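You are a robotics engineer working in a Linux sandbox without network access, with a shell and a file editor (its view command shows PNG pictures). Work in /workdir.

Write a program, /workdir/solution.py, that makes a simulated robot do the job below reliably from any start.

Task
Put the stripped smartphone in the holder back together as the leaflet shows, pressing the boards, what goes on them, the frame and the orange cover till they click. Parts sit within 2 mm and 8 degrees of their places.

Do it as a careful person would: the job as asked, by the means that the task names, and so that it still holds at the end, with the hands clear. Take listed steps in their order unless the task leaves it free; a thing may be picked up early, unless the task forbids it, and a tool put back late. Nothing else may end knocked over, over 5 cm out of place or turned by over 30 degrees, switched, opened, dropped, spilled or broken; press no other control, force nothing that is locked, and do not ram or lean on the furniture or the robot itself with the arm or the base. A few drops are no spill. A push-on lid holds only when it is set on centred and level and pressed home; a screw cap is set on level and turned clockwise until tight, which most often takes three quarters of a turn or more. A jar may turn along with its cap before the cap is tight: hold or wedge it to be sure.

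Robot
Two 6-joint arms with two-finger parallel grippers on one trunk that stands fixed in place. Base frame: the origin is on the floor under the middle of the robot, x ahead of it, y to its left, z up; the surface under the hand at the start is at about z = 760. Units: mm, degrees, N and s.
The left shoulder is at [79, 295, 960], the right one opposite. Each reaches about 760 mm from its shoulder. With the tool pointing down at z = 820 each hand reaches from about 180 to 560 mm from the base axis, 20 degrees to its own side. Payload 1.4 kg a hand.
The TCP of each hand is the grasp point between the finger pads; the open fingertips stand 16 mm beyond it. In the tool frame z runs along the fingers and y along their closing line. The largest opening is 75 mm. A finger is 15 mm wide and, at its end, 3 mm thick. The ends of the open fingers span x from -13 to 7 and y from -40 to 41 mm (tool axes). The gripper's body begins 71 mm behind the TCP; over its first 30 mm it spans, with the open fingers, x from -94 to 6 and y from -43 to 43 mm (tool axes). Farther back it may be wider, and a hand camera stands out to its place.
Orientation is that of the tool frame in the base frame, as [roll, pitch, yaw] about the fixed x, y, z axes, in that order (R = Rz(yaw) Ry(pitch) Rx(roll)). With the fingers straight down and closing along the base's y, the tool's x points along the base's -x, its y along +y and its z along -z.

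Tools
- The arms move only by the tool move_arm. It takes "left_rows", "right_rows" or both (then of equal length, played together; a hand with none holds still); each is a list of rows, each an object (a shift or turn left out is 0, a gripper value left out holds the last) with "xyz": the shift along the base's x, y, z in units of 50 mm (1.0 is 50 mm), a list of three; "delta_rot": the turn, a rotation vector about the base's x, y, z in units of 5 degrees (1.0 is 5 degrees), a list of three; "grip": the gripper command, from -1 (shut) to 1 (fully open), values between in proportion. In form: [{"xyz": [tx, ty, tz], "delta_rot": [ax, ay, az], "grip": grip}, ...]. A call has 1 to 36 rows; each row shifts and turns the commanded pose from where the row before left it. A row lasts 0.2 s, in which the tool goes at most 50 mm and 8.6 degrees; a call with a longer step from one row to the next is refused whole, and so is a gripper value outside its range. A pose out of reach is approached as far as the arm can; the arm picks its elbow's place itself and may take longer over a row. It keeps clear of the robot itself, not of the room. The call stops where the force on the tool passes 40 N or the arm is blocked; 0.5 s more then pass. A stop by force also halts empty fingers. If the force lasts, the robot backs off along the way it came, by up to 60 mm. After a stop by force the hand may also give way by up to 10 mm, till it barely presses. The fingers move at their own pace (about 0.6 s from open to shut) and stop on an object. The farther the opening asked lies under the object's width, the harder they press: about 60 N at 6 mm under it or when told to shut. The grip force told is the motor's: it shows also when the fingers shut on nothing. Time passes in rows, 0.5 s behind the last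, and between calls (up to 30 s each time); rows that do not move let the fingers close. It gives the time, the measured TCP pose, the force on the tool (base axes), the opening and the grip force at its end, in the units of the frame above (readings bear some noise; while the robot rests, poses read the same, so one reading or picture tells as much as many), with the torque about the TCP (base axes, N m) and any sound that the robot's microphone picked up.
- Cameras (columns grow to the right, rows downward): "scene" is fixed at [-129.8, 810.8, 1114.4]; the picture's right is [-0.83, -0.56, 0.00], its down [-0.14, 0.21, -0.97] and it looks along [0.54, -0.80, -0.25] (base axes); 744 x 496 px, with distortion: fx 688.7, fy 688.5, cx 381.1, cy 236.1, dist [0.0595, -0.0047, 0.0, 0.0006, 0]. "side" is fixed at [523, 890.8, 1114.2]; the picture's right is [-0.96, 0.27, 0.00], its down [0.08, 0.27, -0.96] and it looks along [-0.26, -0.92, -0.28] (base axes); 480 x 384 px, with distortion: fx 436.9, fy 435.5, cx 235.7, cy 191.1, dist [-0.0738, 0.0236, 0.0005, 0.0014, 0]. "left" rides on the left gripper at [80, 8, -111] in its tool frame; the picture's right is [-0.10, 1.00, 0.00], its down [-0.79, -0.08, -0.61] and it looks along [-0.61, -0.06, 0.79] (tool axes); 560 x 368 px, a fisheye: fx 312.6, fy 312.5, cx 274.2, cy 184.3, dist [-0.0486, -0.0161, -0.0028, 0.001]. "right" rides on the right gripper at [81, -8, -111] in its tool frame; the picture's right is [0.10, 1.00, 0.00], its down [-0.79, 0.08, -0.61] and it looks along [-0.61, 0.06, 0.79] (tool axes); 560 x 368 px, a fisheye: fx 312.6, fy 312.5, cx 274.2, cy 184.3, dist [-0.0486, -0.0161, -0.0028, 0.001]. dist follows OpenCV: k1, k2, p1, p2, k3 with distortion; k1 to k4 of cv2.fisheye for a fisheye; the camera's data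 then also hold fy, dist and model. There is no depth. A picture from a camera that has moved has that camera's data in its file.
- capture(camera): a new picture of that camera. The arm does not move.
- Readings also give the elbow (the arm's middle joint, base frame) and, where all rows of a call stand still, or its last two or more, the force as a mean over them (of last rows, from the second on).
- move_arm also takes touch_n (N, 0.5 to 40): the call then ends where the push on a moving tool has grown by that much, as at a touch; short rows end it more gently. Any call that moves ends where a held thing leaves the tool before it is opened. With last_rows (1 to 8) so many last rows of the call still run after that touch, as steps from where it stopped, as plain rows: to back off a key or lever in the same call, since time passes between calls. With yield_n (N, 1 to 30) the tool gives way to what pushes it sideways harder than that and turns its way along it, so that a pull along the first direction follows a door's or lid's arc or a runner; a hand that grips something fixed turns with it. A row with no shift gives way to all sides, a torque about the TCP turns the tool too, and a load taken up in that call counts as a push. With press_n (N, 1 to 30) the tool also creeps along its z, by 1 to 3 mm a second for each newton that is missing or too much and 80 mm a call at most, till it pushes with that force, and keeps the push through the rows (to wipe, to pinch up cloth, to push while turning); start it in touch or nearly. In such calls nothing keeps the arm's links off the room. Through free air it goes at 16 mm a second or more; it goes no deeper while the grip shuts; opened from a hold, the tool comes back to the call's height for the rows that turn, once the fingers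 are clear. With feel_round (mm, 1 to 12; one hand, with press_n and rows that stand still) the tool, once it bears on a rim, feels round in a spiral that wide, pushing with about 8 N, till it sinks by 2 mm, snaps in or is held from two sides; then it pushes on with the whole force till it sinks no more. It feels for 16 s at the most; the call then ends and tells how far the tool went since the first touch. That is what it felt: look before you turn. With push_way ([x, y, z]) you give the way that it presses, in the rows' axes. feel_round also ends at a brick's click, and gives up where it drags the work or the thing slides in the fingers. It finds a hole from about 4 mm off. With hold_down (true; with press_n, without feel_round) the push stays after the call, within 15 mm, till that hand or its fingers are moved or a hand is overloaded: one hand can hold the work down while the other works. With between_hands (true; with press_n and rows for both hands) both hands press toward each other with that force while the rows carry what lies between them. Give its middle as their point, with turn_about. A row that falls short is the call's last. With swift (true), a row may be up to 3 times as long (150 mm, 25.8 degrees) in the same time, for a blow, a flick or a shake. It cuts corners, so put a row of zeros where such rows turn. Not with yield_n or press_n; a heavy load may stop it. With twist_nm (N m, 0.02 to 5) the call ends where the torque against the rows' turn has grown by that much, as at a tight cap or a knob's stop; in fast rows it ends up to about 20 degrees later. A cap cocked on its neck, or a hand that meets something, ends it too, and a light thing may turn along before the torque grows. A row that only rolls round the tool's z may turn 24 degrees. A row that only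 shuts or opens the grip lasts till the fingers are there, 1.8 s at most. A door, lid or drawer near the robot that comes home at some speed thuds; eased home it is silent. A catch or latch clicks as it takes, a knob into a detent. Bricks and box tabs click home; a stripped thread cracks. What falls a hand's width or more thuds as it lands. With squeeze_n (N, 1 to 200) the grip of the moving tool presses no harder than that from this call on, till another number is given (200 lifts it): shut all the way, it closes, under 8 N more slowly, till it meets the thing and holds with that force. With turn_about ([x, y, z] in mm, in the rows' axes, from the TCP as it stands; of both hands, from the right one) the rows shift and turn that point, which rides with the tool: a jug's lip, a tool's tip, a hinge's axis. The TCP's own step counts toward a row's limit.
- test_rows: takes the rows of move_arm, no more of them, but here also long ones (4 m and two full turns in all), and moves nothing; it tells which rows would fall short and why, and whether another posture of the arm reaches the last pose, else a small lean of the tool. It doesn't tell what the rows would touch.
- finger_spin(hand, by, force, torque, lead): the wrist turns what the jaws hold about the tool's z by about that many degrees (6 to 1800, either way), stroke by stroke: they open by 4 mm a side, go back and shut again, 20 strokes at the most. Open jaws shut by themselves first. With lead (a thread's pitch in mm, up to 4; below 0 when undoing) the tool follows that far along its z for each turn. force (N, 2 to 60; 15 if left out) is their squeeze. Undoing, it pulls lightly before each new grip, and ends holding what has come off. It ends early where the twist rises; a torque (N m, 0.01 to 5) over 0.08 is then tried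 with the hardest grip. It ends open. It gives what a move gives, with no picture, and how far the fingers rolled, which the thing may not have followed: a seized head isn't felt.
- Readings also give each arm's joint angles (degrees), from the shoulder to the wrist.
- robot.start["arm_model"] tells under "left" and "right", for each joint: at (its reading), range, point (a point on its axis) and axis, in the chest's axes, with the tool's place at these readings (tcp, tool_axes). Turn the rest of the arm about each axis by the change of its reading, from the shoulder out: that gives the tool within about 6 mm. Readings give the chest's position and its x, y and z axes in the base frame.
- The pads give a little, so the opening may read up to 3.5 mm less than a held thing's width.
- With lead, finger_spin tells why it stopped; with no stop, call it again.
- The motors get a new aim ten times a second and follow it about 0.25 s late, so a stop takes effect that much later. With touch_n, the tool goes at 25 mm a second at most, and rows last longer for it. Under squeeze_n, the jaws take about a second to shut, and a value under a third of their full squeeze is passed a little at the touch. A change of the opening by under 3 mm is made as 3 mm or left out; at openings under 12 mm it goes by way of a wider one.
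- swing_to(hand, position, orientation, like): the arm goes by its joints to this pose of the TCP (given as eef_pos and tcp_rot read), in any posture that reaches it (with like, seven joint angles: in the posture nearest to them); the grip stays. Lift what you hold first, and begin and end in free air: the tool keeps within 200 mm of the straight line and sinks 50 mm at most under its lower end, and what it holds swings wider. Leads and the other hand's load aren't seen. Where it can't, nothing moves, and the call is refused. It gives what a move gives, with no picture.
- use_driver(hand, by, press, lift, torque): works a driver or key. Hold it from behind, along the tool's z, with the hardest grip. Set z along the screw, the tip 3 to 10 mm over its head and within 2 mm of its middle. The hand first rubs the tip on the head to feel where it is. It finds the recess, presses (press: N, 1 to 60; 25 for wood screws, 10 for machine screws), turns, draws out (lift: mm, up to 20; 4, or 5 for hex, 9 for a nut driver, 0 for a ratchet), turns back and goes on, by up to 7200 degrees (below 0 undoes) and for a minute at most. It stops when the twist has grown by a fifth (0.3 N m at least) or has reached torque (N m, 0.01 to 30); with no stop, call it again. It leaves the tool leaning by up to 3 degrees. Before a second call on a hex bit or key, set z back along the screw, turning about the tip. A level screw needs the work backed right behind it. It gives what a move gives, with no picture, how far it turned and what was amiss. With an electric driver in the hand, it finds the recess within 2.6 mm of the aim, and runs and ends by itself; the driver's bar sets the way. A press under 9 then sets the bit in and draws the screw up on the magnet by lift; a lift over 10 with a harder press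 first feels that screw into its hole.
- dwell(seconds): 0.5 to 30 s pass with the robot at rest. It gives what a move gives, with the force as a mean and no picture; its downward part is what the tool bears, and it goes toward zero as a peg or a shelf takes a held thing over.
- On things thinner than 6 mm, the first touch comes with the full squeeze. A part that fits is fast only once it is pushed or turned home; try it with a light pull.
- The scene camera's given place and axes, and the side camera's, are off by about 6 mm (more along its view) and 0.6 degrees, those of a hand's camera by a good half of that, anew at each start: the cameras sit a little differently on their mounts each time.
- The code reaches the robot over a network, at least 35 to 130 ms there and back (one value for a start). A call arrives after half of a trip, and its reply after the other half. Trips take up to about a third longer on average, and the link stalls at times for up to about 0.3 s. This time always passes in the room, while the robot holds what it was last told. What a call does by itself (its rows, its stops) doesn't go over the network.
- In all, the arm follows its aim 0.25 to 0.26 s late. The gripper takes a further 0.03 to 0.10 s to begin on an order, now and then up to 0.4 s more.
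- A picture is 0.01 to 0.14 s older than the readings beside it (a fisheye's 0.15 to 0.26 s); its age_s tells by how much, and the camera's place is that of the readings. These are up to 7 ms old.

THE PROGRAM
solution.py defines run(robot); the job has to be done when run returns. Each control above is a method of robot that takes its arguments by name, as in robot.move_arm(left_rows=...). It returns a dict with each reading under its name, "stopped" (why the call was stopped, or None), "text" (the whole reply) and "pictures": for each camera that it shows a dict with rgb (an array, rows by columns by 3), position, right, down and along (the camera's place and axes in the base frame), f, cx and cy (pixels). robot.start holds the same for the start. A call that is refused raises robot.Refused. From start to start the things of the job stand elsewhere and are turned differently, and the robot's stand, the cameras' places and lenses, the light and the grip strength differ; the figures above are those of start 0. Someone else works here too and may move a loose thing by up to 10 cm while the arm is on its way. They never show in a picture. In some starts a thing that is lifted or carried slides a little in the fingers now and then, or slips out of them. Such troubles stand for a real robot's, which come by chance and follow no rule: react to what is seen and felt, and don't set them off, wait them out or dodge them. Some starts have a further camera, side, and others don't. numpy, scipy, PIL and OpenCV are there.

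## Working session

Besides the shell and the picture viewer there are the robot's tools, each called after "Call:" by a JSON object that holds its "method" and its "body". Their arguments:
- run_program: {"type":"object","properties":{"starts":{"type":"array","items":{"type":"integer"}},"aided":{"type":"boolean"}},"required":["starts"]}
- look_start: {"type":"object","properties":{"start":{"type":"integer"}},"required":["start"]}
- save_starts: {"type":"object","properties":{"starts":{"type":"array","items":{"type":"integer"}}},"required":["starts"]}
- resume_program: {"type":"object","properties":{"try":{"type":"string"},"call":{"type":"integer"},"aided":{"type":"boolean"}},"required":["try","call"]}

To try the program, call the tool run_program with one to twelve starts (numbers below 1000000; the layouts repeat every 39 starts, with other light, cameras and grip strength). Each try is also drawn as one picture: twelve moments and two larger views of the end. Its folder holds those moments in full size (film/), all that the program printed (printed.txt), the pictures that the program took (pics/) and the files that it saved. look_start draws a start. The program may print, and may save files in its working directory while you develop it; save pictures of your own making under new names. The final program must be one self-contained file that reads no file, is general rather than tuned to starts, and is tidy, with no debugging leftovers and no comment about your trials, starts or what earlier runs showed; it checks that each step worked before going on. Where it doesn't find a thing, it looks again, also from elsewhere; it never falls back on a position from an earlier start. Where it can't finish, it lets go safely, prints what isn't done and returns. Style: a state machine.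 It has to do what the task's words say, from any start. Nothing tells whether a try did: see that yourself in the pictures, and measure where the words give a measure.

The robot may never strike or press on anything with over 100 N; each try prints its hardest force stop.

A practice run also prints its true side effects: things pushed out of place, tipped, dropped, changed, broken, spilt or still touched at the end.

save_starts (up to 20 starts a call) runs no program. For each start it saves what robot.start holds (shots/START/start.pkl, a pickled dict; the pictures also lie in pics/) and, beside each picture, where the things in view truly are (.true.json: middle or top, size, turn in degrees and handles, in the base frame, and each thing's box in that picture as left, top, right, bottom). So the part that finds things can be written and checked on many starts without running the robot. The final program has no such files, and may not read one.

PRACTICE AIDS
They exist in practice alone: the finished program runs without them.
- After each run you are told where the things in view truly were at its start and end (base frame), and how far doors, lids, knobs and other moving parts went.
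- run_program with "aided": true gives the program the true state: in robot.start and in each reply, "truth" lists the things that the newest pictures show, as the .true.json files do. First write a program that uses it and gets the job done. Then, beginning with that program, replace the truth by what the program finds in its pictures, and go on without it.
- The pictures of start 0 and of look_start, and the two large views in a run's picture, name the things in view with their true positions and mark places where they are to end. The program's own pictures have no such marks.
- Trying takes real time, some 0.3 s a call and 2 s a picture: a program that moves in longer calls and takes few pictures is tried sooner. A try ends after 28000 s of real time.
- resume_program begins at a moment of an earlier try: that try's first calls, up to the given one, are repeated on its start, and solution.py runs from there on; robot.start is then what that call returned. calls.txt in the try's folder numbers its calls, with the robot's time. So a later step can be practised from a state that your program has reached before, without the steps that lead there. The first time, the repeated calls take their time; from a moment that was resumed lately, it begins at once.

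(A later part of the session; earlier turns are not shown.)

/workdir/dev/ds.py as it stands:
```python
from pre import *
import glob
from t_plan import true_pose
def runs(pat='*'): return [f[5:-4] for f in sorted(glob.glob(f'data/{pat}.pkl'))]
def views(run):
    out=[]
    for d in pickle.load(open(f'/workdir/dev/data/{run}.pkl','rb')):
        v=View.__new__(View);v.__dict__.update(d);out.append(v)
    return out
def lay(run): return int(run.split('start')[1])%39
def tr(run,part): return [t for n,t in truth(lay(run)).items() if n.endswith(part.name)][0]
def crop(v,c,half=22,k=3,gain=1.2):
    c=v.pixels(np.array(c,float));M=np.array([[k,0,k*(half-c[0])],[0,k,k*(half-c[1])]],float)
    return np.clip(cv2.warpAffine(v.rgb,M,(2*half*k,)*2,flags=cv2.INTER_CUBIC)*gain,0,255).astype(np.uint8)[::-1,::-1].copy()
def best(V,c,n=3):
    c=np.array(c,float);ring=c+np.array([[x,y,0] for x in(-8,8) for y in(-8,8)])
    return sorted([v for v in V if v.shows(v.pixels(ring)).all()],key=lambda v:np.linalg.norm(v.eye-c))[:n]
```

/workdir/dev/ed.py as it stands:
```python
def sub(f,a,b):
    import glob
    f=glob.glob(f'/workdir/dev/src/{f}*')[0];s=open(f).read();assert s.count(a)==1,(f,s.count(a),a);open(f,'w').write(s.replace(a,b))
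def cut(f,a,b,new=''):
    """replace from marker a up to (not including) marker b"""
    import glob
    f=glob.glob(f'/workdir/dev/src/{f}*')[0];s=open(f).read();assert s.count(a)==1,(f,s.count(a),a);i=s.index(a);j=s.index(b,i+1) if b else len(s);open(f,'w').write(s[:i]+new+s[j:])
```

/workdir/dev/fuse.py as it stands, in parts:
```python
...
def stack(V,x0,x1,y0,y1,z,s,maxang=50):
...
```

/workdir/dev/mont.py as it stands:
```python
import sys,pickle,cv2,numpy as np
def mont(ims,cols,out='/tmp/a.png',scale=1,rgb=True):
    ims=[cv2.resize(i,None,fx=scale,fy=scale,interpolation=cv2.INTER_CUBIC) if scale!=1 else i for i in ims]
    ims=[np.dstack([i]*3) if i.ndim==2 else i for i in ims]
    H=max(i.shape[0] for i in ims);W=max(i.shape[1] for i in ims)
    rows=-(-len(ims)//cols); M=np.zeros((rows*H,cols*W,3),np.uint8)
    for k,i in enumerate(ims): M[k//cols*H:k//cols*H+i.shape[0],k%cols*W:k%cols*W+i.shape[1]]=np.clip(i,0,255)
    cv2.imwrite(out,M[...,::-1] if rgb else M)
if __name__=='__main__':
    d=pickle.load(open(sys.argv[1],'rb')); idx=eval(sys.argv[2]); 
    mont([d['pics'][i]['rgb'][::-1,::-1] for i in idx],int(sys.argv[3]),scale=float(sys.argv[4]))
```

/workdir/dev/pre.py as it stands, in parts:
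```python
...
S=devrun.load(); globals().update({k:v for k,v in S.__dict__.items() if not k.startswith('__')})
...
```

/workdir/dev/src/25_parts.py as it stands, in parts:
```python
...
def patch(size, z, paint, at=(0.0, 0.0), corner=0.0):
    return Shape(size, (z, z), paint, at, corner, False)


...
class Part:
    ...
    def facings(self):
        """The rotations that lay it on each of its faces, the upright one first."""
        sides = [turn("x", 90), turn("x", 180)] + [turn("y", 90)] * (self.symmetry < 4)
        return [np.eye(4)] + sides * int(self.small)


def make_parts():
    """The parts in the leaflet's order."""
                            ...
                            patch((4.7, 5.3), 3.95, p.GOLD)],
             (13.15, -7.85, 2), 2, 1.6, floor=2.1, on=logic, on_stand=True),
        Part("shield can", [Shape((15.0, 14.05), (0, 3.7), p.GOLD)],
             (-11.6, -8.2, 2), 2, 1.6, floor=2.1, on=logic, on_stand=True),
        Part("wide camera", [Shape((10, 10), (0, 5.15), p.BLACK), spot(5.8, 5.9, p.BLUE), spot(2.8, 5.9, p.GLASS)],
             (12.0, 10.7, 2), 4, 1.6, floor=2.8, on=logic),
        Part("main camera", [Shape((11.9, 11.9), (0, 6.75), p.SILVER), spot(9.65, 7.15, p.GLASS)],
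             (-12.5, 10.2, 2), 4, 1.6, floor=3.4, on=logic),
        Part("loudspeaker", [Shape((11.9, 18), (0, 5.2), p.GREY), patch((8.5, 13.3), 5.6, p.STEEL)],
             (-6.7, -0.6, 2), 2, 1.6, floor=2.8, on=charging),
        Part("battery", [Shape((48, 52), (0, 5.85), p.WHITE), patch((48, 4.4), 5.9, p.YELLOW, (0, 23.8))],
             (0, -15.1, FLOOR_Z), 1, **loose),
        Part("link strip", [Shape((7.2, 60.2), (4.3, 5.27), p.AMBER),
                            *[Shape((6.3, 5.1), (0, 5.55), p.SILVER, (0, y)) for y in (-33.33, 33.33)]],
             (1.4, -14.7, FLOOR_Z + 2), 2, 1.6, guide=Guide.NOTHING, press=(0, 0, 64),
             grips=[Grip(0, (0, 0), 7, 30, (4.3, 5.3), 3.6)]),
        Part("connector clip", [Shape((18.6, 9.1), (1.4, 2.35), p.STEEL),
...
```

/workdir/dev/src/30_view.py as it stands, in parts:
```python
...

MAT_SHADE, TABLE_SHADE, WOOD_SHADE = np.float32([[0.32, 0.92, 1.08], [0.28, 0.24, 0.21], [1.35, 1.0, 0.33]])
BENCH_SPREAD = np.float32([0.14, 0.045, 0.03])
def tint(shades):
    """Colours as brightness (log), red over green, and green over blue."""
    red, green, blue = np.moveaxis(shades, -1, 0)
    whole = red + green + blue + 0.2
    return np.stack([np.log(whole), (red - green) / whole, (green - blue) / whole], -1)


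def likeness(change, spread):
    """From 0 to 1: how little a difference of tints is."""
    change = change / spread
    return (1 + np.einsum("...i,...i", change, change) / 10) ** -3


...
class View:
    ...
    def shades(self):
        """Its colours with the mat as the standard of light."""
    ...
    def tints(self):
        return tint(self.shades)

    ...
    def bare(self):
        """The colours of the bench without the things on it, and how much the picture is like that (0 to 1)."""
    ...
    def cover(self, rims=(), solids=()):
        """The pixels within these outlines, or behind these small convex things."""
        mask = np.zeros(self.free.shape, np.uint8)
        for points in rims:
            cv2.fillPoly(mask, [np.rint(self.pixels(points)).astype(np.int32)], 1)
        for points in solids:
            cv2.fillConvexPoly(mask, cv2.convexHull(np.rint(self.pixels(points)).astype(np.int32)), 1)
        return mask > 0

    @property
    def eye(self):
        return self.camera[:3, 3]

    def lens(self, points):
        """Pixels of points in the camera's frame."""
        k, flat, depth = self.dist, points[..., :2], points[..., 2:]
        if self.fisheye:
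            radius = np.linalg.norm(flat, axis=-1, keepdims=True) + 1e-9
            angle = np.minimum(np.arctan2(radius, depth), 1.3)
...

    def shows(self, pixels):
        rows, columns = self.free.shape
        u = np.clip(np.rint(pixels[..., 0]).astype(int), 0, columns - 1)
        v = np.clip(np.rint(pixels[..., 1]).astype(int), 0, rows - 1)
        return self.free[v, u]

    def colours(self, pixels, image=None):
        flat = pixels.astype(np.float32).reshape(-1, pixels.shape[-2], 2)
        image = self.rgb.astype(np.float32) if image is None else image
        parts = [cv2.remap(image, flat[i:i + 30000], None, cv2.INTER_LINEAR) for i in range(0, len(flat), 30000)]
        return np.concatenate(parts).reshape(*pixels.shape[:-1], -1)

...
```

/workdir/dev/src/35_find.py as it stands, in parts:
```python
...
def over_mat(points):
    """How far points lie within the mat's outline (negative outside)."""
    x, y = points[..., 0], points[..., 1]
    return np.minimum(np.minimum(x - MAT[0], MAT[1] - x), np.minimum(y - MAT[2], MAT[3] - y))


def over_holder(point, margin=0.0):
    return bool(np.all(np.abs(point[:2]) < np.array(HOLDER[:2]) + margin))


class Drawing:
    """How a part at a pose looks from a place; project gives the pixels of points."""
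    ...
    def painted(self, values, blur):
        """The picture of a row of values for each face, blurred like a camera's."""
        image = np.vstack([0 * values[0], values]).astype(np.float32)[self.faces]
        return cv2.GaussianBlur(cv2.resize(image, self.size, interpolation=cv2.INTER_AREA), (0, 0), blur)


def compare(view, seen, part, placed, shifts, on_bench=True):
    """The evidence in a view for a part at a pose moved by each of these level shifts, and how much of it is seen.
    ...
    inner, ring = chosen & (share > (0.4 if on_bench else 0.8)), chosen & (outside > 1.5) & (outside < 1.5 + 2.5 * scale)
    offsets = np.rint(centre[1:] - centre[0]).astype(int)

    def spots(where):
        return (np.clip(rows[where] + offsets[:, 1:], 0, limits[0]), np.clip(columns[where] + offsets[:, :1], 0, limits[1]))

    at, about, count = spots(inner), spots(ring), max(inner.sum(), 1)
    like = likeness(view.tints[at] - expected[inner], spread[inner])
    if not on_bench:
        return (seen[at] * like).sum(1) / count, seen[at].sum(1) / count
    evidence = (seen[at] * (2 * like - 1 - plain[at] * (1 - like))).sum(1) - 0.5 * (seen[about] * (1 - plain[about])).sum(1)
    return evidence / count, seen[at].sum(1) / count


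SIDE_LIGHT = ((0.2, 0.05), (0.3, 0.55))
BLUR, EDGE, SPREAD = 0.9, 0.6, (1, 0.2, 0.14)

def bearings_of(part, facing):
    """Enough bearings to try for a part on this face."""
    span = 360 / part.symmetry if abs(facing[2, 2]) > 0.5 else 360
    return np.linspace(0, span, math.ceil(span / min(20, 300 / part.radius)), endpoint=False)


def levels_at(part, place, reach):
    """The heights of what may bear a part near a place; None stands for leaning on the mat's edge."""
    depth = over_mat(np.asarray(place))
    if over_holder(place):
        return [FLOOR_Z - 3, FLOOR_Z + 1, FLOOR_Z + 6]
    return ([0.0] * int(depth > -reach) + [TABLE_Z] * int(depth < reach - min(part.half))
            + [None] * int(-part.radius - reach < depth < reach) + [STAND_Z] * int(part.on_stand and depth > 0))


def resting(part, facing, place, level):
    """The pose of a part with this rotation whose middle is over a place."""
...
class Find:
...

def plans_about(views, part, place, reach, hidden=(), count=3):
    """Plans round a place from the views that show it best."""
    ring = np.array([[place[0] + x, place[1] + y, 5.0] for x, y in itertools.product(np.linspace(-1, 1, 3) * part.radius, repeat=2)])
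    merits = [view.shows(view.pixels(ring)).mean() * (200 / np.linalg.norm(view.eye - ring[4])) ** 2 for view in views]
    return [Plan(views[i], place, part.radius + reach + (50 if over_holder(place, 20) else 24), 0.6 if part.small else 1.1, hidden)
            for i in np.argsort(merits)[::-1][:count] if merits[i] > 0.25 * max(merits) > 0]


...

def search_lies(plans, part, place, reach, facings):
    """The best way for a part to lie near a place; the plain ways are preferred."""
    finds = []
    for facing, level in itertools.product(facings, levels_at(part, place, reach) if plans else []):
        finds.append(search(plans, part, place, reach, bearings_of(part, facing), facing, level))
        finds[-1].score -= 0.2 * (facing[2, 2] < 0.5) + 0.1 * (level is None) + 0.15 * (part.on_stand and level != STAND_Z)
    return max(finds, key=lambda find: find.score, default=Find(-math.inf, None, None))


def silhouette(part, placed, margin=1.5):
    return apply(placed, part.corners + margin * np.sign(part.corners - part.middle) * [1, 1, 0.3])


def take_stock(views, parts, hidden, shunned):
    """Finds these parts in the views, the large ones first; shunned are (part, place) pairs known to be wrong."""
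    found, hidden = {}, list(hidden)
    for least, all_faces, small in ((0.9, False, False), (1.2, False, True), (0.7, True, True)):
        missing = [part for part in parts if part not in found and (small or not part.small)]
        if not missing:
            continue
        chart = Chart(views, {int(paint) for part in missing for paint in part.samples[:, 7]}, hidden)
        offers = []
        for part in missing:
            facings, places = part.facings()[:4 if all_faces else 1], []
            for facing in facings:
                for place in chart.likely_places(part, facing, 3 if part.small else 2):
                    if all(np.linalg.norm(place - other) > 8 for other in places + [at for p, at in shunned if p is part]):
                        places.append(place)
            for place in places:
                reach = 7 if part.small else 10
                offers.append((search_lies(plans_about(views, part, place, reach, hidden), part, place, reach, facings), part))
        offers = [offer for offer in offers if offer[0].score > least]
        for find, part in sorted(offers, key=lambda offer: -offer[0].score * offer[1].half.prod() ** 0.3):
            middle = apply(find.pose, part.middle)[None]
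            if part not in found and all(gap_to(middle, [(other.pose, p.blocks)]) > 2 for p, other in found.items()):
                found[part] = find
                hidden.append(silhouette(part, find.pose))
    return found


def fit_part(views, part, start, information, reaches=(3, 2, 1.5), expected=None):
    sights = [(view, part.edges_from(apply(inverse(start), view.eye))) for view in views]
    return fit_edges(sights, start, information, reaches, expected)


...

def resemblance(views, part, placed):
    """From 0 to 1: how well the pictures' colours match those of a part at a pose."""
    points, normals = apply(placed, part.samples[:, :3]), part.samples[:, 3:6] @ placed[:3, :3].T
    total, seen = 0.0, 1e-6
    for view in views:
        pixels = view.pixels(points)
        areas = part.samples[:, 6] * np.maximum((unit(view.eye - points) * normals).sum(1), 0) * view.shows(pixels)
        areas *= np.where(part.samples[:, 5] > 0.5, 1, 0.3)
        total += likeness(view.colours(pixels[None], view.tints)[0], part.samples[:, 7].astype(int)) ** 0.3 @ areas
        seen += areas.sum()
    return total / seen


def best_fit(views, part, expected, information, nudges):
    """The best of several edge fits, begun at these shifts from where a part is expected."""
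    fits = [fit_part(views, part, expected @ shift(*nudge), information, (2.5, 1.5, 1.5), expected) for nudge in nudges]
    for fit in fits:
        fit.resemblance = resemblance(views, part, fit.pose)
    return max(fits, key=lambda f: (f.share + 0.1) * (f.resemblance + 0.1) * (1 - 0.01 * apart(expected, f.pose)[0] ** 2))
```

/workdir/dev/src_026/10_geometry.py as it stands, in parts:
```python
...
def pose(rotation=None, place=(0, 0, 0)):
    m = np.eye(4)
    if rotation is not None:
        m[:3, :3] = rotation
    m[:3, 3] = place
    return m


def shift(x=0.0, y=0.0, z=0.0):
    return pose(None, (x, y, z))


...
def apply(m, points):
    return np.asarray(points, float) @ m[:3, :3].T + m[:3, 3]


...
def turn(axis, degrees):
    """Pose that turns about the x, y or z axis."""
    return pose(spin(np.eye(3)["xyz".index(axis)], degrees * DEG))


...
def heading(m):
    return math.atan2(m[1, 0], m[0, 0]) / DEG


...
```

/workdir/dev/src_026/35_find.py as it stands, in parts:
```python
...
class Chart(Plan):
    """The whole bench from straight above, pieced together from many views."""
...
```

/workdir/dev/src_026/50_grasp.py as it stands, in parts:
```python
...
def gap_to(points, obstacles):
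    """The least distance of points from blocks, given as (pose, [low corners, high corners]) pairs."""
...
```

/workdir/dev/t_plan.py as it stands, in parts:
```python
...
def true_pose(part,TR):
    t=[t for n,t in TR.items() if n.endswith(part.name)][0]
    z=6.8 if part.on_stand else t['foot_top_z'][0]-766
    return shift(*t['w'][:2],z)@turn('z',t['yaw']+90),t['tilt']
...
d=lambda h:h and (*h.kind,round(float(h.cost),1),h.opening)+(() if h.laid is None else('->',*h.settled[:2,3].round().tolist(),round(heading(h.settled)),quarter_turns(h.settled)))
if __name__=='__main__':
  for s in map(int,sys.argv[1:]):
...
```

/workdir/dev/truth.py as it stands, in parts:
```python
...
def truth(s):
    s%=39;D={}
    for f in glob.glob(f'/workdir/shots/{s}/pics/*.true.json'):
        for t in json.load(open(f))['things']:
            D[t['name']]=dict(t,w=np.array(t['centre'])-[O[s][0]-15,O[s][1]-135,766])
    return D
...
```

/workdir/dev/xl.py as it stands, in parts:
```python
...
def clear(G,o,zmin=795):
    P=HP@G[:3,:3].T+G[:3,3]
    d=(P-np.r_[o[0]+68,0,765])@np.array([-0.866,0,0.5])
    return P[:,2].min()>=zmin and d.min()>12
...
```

```bash
cd /workdir/dev; cat > /tmp/e2.py <<'E'
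from ed import *
cut('25','    RED = (','    @property\n    def rgb','''    RED = (1.17, 0.5, 0.45, 0)
    AMBER = (1.34, 0.87, 0.52, 0.2)
    ORANGE = (1.43, 0.72, 0.38, 0)
    YELLOW = (1.33, 1.13, 0.53, 0)
    GREEN = (0.55, 0.8, 0.58, 0.6)
    BLUE = (0.55, 0.68, 1.0, 0.3)
    NAVY = (0.7, 0.74, 0.82, 0.6)
    BLACK = (0.4, 0.41, 0.44, 0.1)
    GLASS = (0.47, 0.45, 0.44, 1)
    GREY = (0.62, 0.64, 0.67, 0)
    MESH = (0.84, 0.8, 0.73, 0.2)
    WHITE = (1.5, 1.47, 1.4, 0)
    STEEL = (1.1, 1.09, 1.04, 0.7)
    SILVER = (1.55, 1.52, 1.45, 0.9)
    GOLD = (1.4, 1.15, 0.65, 1)

''')
sub('25','patch((8.5, 13.3), 5.6, p.STEEL)','patch((8.5, 13.3), 5.6, p.MESH)')
sub('30','[[0.32, 0.92, 1.08]','[[0.36, 0.92, 1.09]')
sub('35','SIDE_LIGHT = ((0.2, 0.05), (0.3, 0.55))','SIDE_LIGHT = ((0.19, 0.07), (0.13, 0.27))')
sub('35','def bearings_of(','''class Chart:
    """The whole bench from straight above, pieced together from many views."""

    CELL, ORIGIN, HEIGHT = 2.0, np.array([-226.0, -380.0]), 4.0

    def __init__(self, sights):
        x, y = np.arange(self.ORIGIN[0], 112, self.CELL), np.arange(self.ORIGIN[1], -self.ORIGIN[1], self.CELL)
        grid = np.stack(np.broadcast_arrays(x[:, None], y[None], self.HEIGHT), -1)
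        total, mixed = 1e-9, 0.0
        for view, seen in sights:
            pixels = view.pixels(grid)
            layers = view.colours(pixels, np.dstack([view.tints, 1 - view.bare[1]]).astype(np.float32))
            weight = view.colours(pixels, np.float32(seen)) * (200 / np.linalg.norm(grid - view.eye, axis=2)[..., None]) ** 6
            total, mixed = total + weight, mixed + weight * layers
        self.seen = total[..., 0] > 0.002
        self.tints, self.strange = np.float32(mixed / total)[..., :3], np.float32((mixed / total)[..., 3] * self.seen)

    def peaks(self, scores, least, apart, count):
        scores, places = scores.copy(), []
        while len(places) < count and scores.max() > least:
            i, j = np.unravel_index(scores.argmax(), scores.shape)
            places.append(self.ORIGIN + self.CELL * np.array([i, j]))
            cv2.circle(scores, (int(j), int(i)), round(apart / self.CELL), -1.0, -1)
        return places

    def specks(self):
        """Where something small may lie."""
        near, far = (cv2.GaussianBlur(self.strange, (0, 0), mm / self.CELL) for mm in (2.8, 8))
        return self.peaks(near - 0.8 * far, 0.13, 9, 45)

    def likely_places(self, part):
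        """Where a large part may lie."""
        paints, best = {paint for paint in part.paints if paint}, -1.0
        layers = {paint: self.seen * (2 * likeness(self.tints - tint(paint.rgb), (0.3, 0.06, 0.045)) + self.strange - 1.5)
                  for paint in paints}
        for bearing in bearings_of(part, np.eye(4)):
            drawing = Drawing(part, turn("z", bearing), 1e5 * UP, lambda points: points[:, 1::-1] / self.CELL, 1)
            masks = {paint: drawing.painted(np.equal(part.paints, paint)[:, None], 0.3) for paint in paints}
            score = sum(cv2.filter2D(np.float32(layers[paint]), -1, mask, anchor=(-drawing.corner).tolist(), borderType=0)
                        for paint, mask in masks.items())
            best = np.maximum(best, score / sum(mask.sum() for mask in masks.values()))
        return self.peaks(best, -0.15, 0.6 * part.radius, 3)


def bearings_of(''')
cut('35','def plans_about(','def search_lies(','''def sights_of(views, hidden):
    """Each view with the pixels in which it shows the bench, and not one of these things."""
    return [(view, view.free & view.bench & ~view.cover(solids=hidden)) for view in views]


def best_sights(sights, part, place, count=3):
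    ring = np.array([[place[0] + x, place[1] + y, 3.0] for x, y in itertools.product(np.linspace(-0.6, 0.6, 3) * part.radius, repeat=2)])
    merits = [view.shows(view.pixels(ring), seen).mean() * (200 / np.linalg.norm(view.eye - ring[4])) ** 2 for view, seen in sights]
    return [sights[i] for i in np.argsort(merits)[::-1][:count] if merits[i] > 0.25 * max(merits) > 0]


def search(sights, part, around, reach, bearings, facing, level, hopeless=-math.inf):
    """The best pose of a part within reach of a place, and the evidence for it."""
    step = np.clip(min(part.half) / 3, 1.4, 4)
    spread = step * np.arange(-(reach // step), reach // step + 1)
    shifts = np.stack(np.meshgrid(spread, spread), -1).reshape(-1, 2)
    fine = np.stack(np.meshgrid(*[np.linspace(-1, 1, 5)] * 2), -1).reshape(-1, 2)
    around, swing = np.array(around[:2], float), np.ptp(bearings) / max(len(bearings) - 1, 1)
    for some in (2, 4, 4):
        poses = [resting(part, turn("z", bearing) @ facing, around, level) for bearing in bearings]
        scores, shares = np.array([np.sum([compare(*sight, part, placed, shifts) for sight in sights[:some]], axis=0)
                                   for placed in poses]).swapaxes(0, 1)
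        scores /= np.maximum(shares, 0.8)
        i, j = np.unravel_index(scores.argmax(), scores.shape)
        around += shifts[j]
        found = Find(scores[i, j], shift(*shifts[j]) @ poses[i], level)
        if found.score < hopeless:
            break
        bearings, shifts = np.unique(bearings[i] + swing * np.linspace(-0.6, 0.6, 3 if part.small else 5)), step * fine
        step, swing = step / 2.5, swing / 2.5
    depth = over_mat(around)
    if level == 0 and depth < -1.5 or level is None and depth > 2.5 or level == TABLE_Z and depth > 2 - min(*part.half, part.height / 2):
        found.score -= 0.3      # it couldn't lie so
    return found


''')
cut('35','def search_lies(','def silhouette(','''def search_lies(sights, part, place, reach, facings):
    """The best way for a part to lie near a place; the plain ways are preferred."""
    best = Find(-0.5, None, None)
    for facing, level in itertools.product(facings, levels_at(part, place, reach) if sights else []):
        find = search(sights, part, place, reach, bearings_of(part, facing), facing, level, best.score - 0.3)
        find.score -= 0.08 * (facing[2, 2] < 0.5) + 0.05 * (level is None) + 0.05 * (part.on_stand and level != STAND_Z)
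        best = max(best, find, key=lambda f: f.score)
    return best


''')
cut('35','def take_stock(','def fit_part(','''def take_stock(views, parts, hidden, shunned):
    """Finds these parts in the views, the large ones first; shunned are (part, place) pairs known to be wrong."""
    found, hidden = {}, list(hidden)
    for least, faces, small in ((0.1, 1, False), (0.25, 1, True), (-0.1, 4, True)):
        missing = [part for part in parts if part not in found and (small or not part.small)]
        if not missing:
            continue
        sights, offers = sights_of(views, hidden), []
        chart = Chart(sights)
        specks = chart.specks()
        for part in missing:
            for place in specks if part.small else chart.likely_places(part):
                if all(np.linalg.norm(place - at) > 8 for other, at in shunned if other is part):
                    find = search_lies(best_sights(sights, part, place), part, place, 5 if part.small else 7, part.facings()[:faces])
                    if DEBUG and find.score > -0.3: print(faces, part.name, place, round(find.score, 2), find.level)  # dev
                    offers.append((find, part))
        offers = [offer for offer in offers if offer[0].score > least]
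        for find, part in sorted(offers, key=lambda offer: -offer[0].score):
            middle = apply(find.pose, part.middle)[None]
            if part not in found and all(gap_to(middle, [(other.pose, p.blocks)]) > 2 for p, other in found.items()):
                found[part] = find
                hidden.append(silhouette(part, find.pose))
    return found


DEBUG = False  # dev


''')
cut('35','def resemblance(','def best_fit(','''def resemblance(views, part, placed):
    """From 0 to 1: how well the pictures' colours match those of a part at a pose."""
    like, seen = np.sum([compare(view, view.free, part, placed, np.zeros((1, 2)), False) for view in views], axis=0)[:, 0]
    return like / (seen + 1e-6)


''')
sub('30','''    def shows(self, pixels):
        rows, columns = self.free.shape
''','''    def shows(self, pixels, seen=None):
        rows, columns = self.free.shape
''')
sub('30','return self.free[v, u]','return (self.free if seen is None else seen)[v, u]')
sub('35','''    if over_holder(place):
        return [FLOOR_Z - 3, FLOOR_Z + 1, FLOOR_Z + 6]
''','')
E
PYTHONPATH=. python /tmp/e2.py; cat > t_stock.py <<'E'
from ds import *
from t_plan import true_pose
def report(run,V):
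    TR=truth(lay(run));parts=make_parts();t=time.process_time()
    F=take_stock(V,parts,[HOLDER_CORNERS,KNOB_CORNERS],[]);out=[];sc=[]
    for p in parts:
        q,tilt=true_pose(p,TR);c=tr(run,p)['w']
        if p not in F: out.append(f'MISSING {p.name} {c} tilt {tilt}');sc.append('--');continue
        f=F[p];m=apply(f.pose,p.middle);e=np.linalg.norm((m-c)[:2]);n=360/p.symmetry;dy=(heading(f.pose)-heading(q)+n/2)%n-n/2;ft=np.degrees(np.arccos(min(1,f.pose[2,2])));sc.append(f'{f.score*100:.0f}')
        if e>3 or (abs(dy)>10 and p.symmetry<12 and tilt<50) or abs(ft-tilt)>3 or abs(m[2]-c[2])>2.5 or f.score<.2 or tilt>15: out.append(f'{"WRONG "+str(m.round()) if e>8 else ""}{p.name} {c} e {e:.1f} dz {m[2]-c[2]:.1f} dy {dy:.0f} tilt {ft:.0f}/{tilt} sc {f.score:.2f}')
    print(run,len(V),f'cpu {time.process_time()-t:.0f}',' '.join(sc),end='');print('',*out,sep='\n    ',flush=True)
if __name__=='__main__':
    S.DEBUG='-d' in sys.argv
    for pat in sys.argv[1:]:
      for run in runs(pat): report(run,views(run))
E
python t_stock.py 026_start24 -d
```

```text
1 charging board [  36. -136.] 0.45 6.8
1 charging board [  26. -138.] 0.45 6.8
1 charging board [ 102. -160.] -0.05 -6.0
1 logic board [ 20. 136.] 0.22 6.8
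1 logic board [-138.  334.] 0.07 None
1 logic board [-142.  316.] 0.03 6.8
1 battery [ -98. -244.] 0.54 0.0
1 battery [ -78. -234.] 0.1 0.0
1 battery [-100. -222.] -0.19 0.0
1 link strip [-130.  138.] -0.05 0.0
1 connector clip [-108. -230.] -0.06 6.8
1 connector clip [ -98. -228.] -0.08 0.0
1 connector clip [ -90. -260.] -0.14 6.8
1 mid frame [-116.  292.] 0.45 0.0
1 rear cover [  12. -252.] 0.5 0.0
1 rear cover [  10. -298.] 0.16 0.0
1 rear cover [  10. -206.] -0.23 0.0
1 headphone module [  4. 338.] -0.02 None
1 headphone module [  94. -168.] -0.25 -6.0
1 headphone module [100. 258.] -0.3 -6.0
1 headphone module [  2. 118.] -0.01 0.0
1 headphone module [110. 258.] -0.29 -6.0
1 headphone module [ 76. -96.] 0.23 None
1 selfie camera [66. 78.] 0.36 0.0
1 selfie camera [  94. -168.] -0.07 -6.0
1 selfie camera [74. 76.] 0.34 0.0
1 selfie camera [  2. 118.] -0.2 0.0
1 selfie camera [110. 258.] -0.15 -6.0
1 earpiece [ -70. -110.] 0.38 0.0
1 earpiece [  4. 338.] -0.23 None
1 earpiece [  94. -168.] -0.22 -6.0
1 earpiece [ -72. -102.] 0.03 0.0
1 earpiece [  2. 118.] 0.16 0.0
1 earpiece [110. 258.] -0.22 -6.0
1 vibration motor [  4. 338.] -0.23 None
1 vibration motor [  94. -168.] -0.07 -6.0
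1 vibration motor [ 92. 260.] -0.25 -6.0
1 vibration motor [100. 258.] -0.25 -6.0
1 vibration motor [  2. 118.] 0.19 0.0
1 vibration motor [110. 258.] -0.04 -6.0
1 vibration motor [ 76. -96.] 0.22 None
1 sim reader [-150.   16.] 0.5 6.8
1 sim reader [  94. -168.] -0.23 -6.0
1 sim reader [74. 76.] -0.29 6.8
1 sim reader [ 92. 260.] -0.2 -6.0
1 sim reader [-152.    8.] 0.47 6.8
1 sim reader [100. 258.] -0.26 -6.0
1 sim reader [  2. 118.] -0.17 6.8
1 sim reader [110. 258.] -0.1 -6.0
1 sim reader [ 76. -96.] 0.35 None
1 shield can [  94. -168.] -0.19 -6.0
1 shield can [-152.  134.] 0.13 6.8
1 shield can [74. 76.] -0.21 6.8
1 shield can [ 92. 260.] -0.28 -6.0
1 shield can [  2. 330.] -0.23 6.8
1 shield can [100. 258.] -0.25 -6.0
1 shield can [  2. 118.] -0.12 6.8
1 shield can [110. 258.] -0.14 -6.0
1 shield can [110. 338.] -0.13 -6.0
1 shield can [-146.  140.] 0.14 6.8
1 shield can [ 76. -96.] 0.02 None
1 shield can [-144.  132.] 0.0 6.8
1 wide camera [-154. -138.] -0.01 0.0
1 wide camera [  4. 338.] -0.13 None
1 wide camera [  94. -168.] -0.23 -6.0
1 wide camera [  2. 330.] -0.17 None
1 wide camera [100. 258.] -0.21 -6.0
1 wide camera [  2. 118.] 0.12 0.0
1 wide camera [110. 258.] -0.26 -6.0
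1 main camera [66. 78.] -0.23 0.0
1 main camera [-180.  -20.] -0.01 0.0
1 main camera [-200. -122.] 0.47 -6.0
1 main camera [-106.  -76.] -0.2 0.0
1 main camera [ 102. -170.] -0.21 -6.0
1 main camera [  4. 338.] -0.08 None
1 main camera [-86. -76.] -0.26 0.0
1 main camera [-184.  -12.] -0.0 0.0
1 main camera [  94. -168.] -0.26 -6.0
1 main camera [ 110. -172.] -0.23 -6.0
1 main camera [-96. -76.] -0.24 0.0
1 main camera [74. 76.] -0.21 0.0
1 main camera [-152.    8.] -0.27 0.0
1 main camera [  2. 118.] 0.32 0.0
1 main camera [110. 258.] -0.27 -6.0
1 main camera [ 76. -96.] 0.26 None
1 loudspeaker [-180.  -20.] 0.51 0.0
1 loudspeaker [-106.  -76.] -0.1 0.0
1 loudspeaker [ 102. -170.] -0.28 -6.0
1 loudspeaker [  4. 338.] -0.17 None
1 loudspeaker [-86. -76.] -0.18 0.0
1 loudspeaker [-184.  -12.] 0.49 0.0
1 loudspeaker [  94. -168.] -0.22 -6.0
1 loudspeaker [-96. -76.] -0.1 0.0
1 loudspeaker [  2. 330.] -0.26 None
1 loudspeaker [100. 258.] -0.23 -6.0
1 loudspeaker [  2. 118.] 0.19 0.0
1 loudspeaker [110. 258.] -0.19 -6.0
1 loudspeaker [ 76. -96.] -0.02 None
1 link strip [-130.  138.] -0.05 0.0
1 connector clip [ 102. -168.] -0.07 -6.0
1 connector clip [  92. -164.] -0.14 None
1 connector clip [-94. -76.] 0.28 6.8
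4 headphone module [ 102. -170.] -0.29 -6.0
4 headphone module [  4. 338.] 0.23 -6.0
4 headphone module [  94. -168.] -0.25 -6.0
4 headphone module [  2. 330.] -0.2 -6.0
4 headphone module [100. 258.] -0.3 -6.0
4 headphone module [  2. 118.] -0.01 0.0
4 headphone module [110. 258.] -0.29 -6.0
4 headphone module [ 76. -96.] 0.23 None
4 headphone module [-150.    8.] -0.08 0.0
4 headphone module [  26. -326.] 0.17 None
4 headphone module [ 12. 118.] -0.11 0.0
4 headphone module [  44. -208.] -0.15 0.0
4 headphone module [  42. -278.] -0.11 0.0
4 vibration motor [-106.  118.] -0.22 0.0
4 vibration motor [-154.  158.] -0.19 0.0
4 vibration motor [-112.  124.] -0.11 0.0
4 vibration motor [ 102. -170.] -0.12 -6.0
4 vibration motor [  4. 338.] 0.11 -6.0
4 vibration motor [  94. -168.] -0.07 -6.0
4 vibration motor [ 110. -172.] -0.16 -6.0
4 vibration motor [-148.  152.] -0.22 0.0
4 vibration motor [ 92. 260.] -0.25 -6.0
4 vibration motor [  2. 330.] -0.22 None
4 vibration motor [100. 258.] -0.25 -6.0
4 vibration motor [  2. 118.] 0.37 0.0
4 vibration motor [110. 258.] -0.04 -6.0
4 vibration motor [-182.  258.] -0.23 0.0
4 vibration motor [ 76. -96.] 0.22 None
4 vibration motor [-150.    8.] 0.03 0.0
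4 vibration motor [  26. -326.] -0.13 0.0
4 vibration motor [ 12. 118.] 0.26 0.0
4 vibration motor [  44. -208.] -0.16 0.0
4 vibration motor [  42. -278.] -0.15 0.0
4 shield can [  4. 338.] 0.03 None
4 shield can [  94. -168.] -0.19 -6.0
4 shield can [-152.  134.] 0.13 6.8
4 shield can [ 92. 260.] -0.13 None
4 shield can [  2. 330.] -0.04 None
4 shield can [100. 258.] -0.25 -6.0
4 shield can [  2. 118.] -0.08 6.8
4 shield can [110. 258.] -0.14 -6.0
4 shield can [110. 338.] -0.13 -6.0
4 shield can [-146.  140.] 0.14 6.8
4 shield can [ 76. -96.] 0.02 None
4 shield can [-144.  132.] 0.0 6.8
4 shield can [-154.  142.] 0.09 6.8
4 shield can [ 92. 270.] 0.0 None
4 shield can [108. 330.] -0.29 -6.0
4 shield can [-150.    8.] -0.07 6.8
4 shield can [  26. -326.] -0.2 0.0
4 shield can [ 12. 118.] -0.06 6.8
4 shield can [  44. -208.] -0.13 0.0
4 shield can [  42. -278.] -0.12 0.0
4 wide camera [-154. -138.] -0.01 0.0
4 wide camera [  4. 338.] -0.13 None
4 wide camera [  94. -168.] -0.23 -6.0
4 wide camera [  2. 330.] -0.17 None
4 wide camera [100. 258.] -0.21 -6.0
4 wide camera [  2. 118.] 0.12 0.0
4 wide camera [110. 258.] -0.26 -6.0
4 wide camera [-16. 328.] -0.09 None
4 wide camera [-150.    8.] -0.08 0.0
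4 wide camera [  26. -326.] -0.15 0.0
4 wide camera [ 12. 118.] 0.17 0.0
4 wide camera [  44. -208.] -0.19 0.0
4 wide camera [  42. -278.] -0.11 0.0
4 link strip [-130.  138.] -0.05 0.0
026_start24 12 cpu 115 23 36 38 22 45 22 50 14 17 47 51 54 -5 28 45 50
    headphone module [  6. 341.  -2.] e 0.2 dz -0.0 dy -1 tilt 90/90 sc 0.23
    WRONG [ 83. -93.   0.]vibration motor [ 45. 136.   3.] e 232.0 dz -2.9 dy -15 tilt 50/0 sc 0.22
    shield can [-150.  135.    9.] e 0.8 dz -0.3 dy 0 tilt 0/0 sc 0.14
    WRONG [  8. 122.   3.]wide camera [-154. -138.    3.] e 306.8 dz -0.4 dy -15 tilt 0/0 sc 0.17
    link strip [-130.  138.    3.] e 0.4 dz -0.2 dy 1 tilt 0/0 sc -0.05
```

```bash
cd /workdir/dev; python - <<'E'
from ed import *
sub('35','''    if not on_bench:
        return (seen''','''    if DEBUG == 2: DUMP.append((view.shades[spots(share > -1)][0].reshape(*share.shape, 3), image[..., :3] + (1 - share[..., None]) * ground, likeness(view.tints[spots(share > -1)][0].reshape(*share.shape, 3) - expected, spread), (plain * seen)[spots(share > -1)][0].reshape(share.shape), ((view.tints[at] - expected[inner]) / spread[inner])[0][seen[at][0]]))  # dev
    if not on_bench:
        return (seen''')
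sub('35','DEBUG = False  # dev','DEBUG, DUMP = False, []  # dev')
E
cat > dbg_cmp.py <<'E'
from ds import *
from mont import mont
ims=[]
for run in sys.argv[1:]:
  V=views(run);parts=make_parts();TR=truth(lay(run));SG=sights_of(V,[HOLDER_CORNERS,KNOB_CORNERS])
  for p in parts:
    q,tilt=true_pose(p,TR)
    if tilt>2 or p.radius>32: continue
    if not p.on_stand: q[2,3]=0 if q[2,3]>-3 else -6
    sg=best_sights(SG,p,q[:2,3],2)
    if not sg: continue
    f=search(sg,p,q[:2,3],2,np.array([0.]),q,q[2,3])
    for v,seen in sg:
        S.DEBUG=2;S.DUMP.clear();e,s=compare(v,seen,p,f.pose,np.zeros((1,2)));S.DEBUG=0;a,b,l,pl,z=S.DUMP[0]
        print(p.name,e.round(2),s.round(2),'z mean',z.mean(0).round(1),'rms',np.sqrt((z**2).mean(0)).round(1))
        k=110/max(l.shape);im=np.vstack([a*130,b*130,np.dstack([l*255]*3),np.dstack([pl*255]*3)]);ims.append(cv2.resize(im,None,fx=k,fy=k,interpolation=cv2.INTER_NEAREST))
mont(ims,13)
E
python dbg_cmp.py 026_start24
```

```text
selfie camera [0.51] [1.] z mean [-0.1  0.2 -0.1] rms [0.5 0.6 0.7]
selfie camera [0.43] [1.] z mean [-0.1  0.4  0. ] rms [0.5 0.8 0.7]
earpiece [0.42] [1.] z mean [-0.1  0.2 -0.5] rms [0.5 0.9 0.6]
earpiece [0.09] [1.] z mean [-0.4  0.1 -0.4] rms [0.9 1.3 0.7]
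vibration motor [-0.79] [1.] z mean [-0.7  1.   0.8] rms [2.  1.4 1.6]
vibration motor [-0.27] [1.] z mean [-0.4  0.6  0.3] rms [1.  1.1 1. ]
charging board [0.5] [1.] z mean [-0.1  0.3 -0.1] rms [0.7 0.8 0.5]
charging board [0.5] [1.] z mean [-0.1  0.3 -0.2] rms [0.7 0.7 0.4]
logic board [0.26] [1.] z mean [-0.2 -0.1 -0.3] rms [0.9 0.6 0.9]
logic board [0.05] [1.] z mean [-0.5 -0.3 -0.6] rms [1.1 0.7 1.2]
sim reader [0.66] [1.] z mean [ 0.3 -0.2  0.1] rms [0.6 0.5 0.4]
sim reader [0.23] [1.] z mean [-0.3  0.4 -0.1] rms [1.  1.  0.5]
shield can [-0.47] [1.] z mean [ 1.3 -0.9 -1.1] rms [1.5 1.1 1.2]
shield can [0.3] [1.] z mean [-0.6 -0.1  0.5] rms [1.  0.6 0.8]
wide camera [0.37] [1.] z mean [-0.4 -0.2 -0.2] rms [0.9 0.5 0.5]
wide camera [-0.21] [1.] z mean [-0.9 -1.  -1.1] rms [1.3 1.2 1.5]
main camera [0.68] [1.] z mean [0.1 0.1 0.1] rms [0.5 0.2 0.2]
main camera [0.43] [1.] z mean [-0.5  0.2  0.2] rms [0.8 0.4 0.4]
loudspeaker [0.54] [1.] z mean [-0.4 -0.3 -0.1] rms [0.7 0.5 0.4]
loudspeaker [0.42] [1.] z mean [-0.  -0.  -0.1] rms [0.8 0.7 0.5]
connector clip [0.34] [1.] z mean [-0.6  0.3  0.2] rms [0.8 0.7 0.5]
connector clip [0.38] [1.] z mean [-0.8  0.   0.2] rms [0.9 0.5 0.4]
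```

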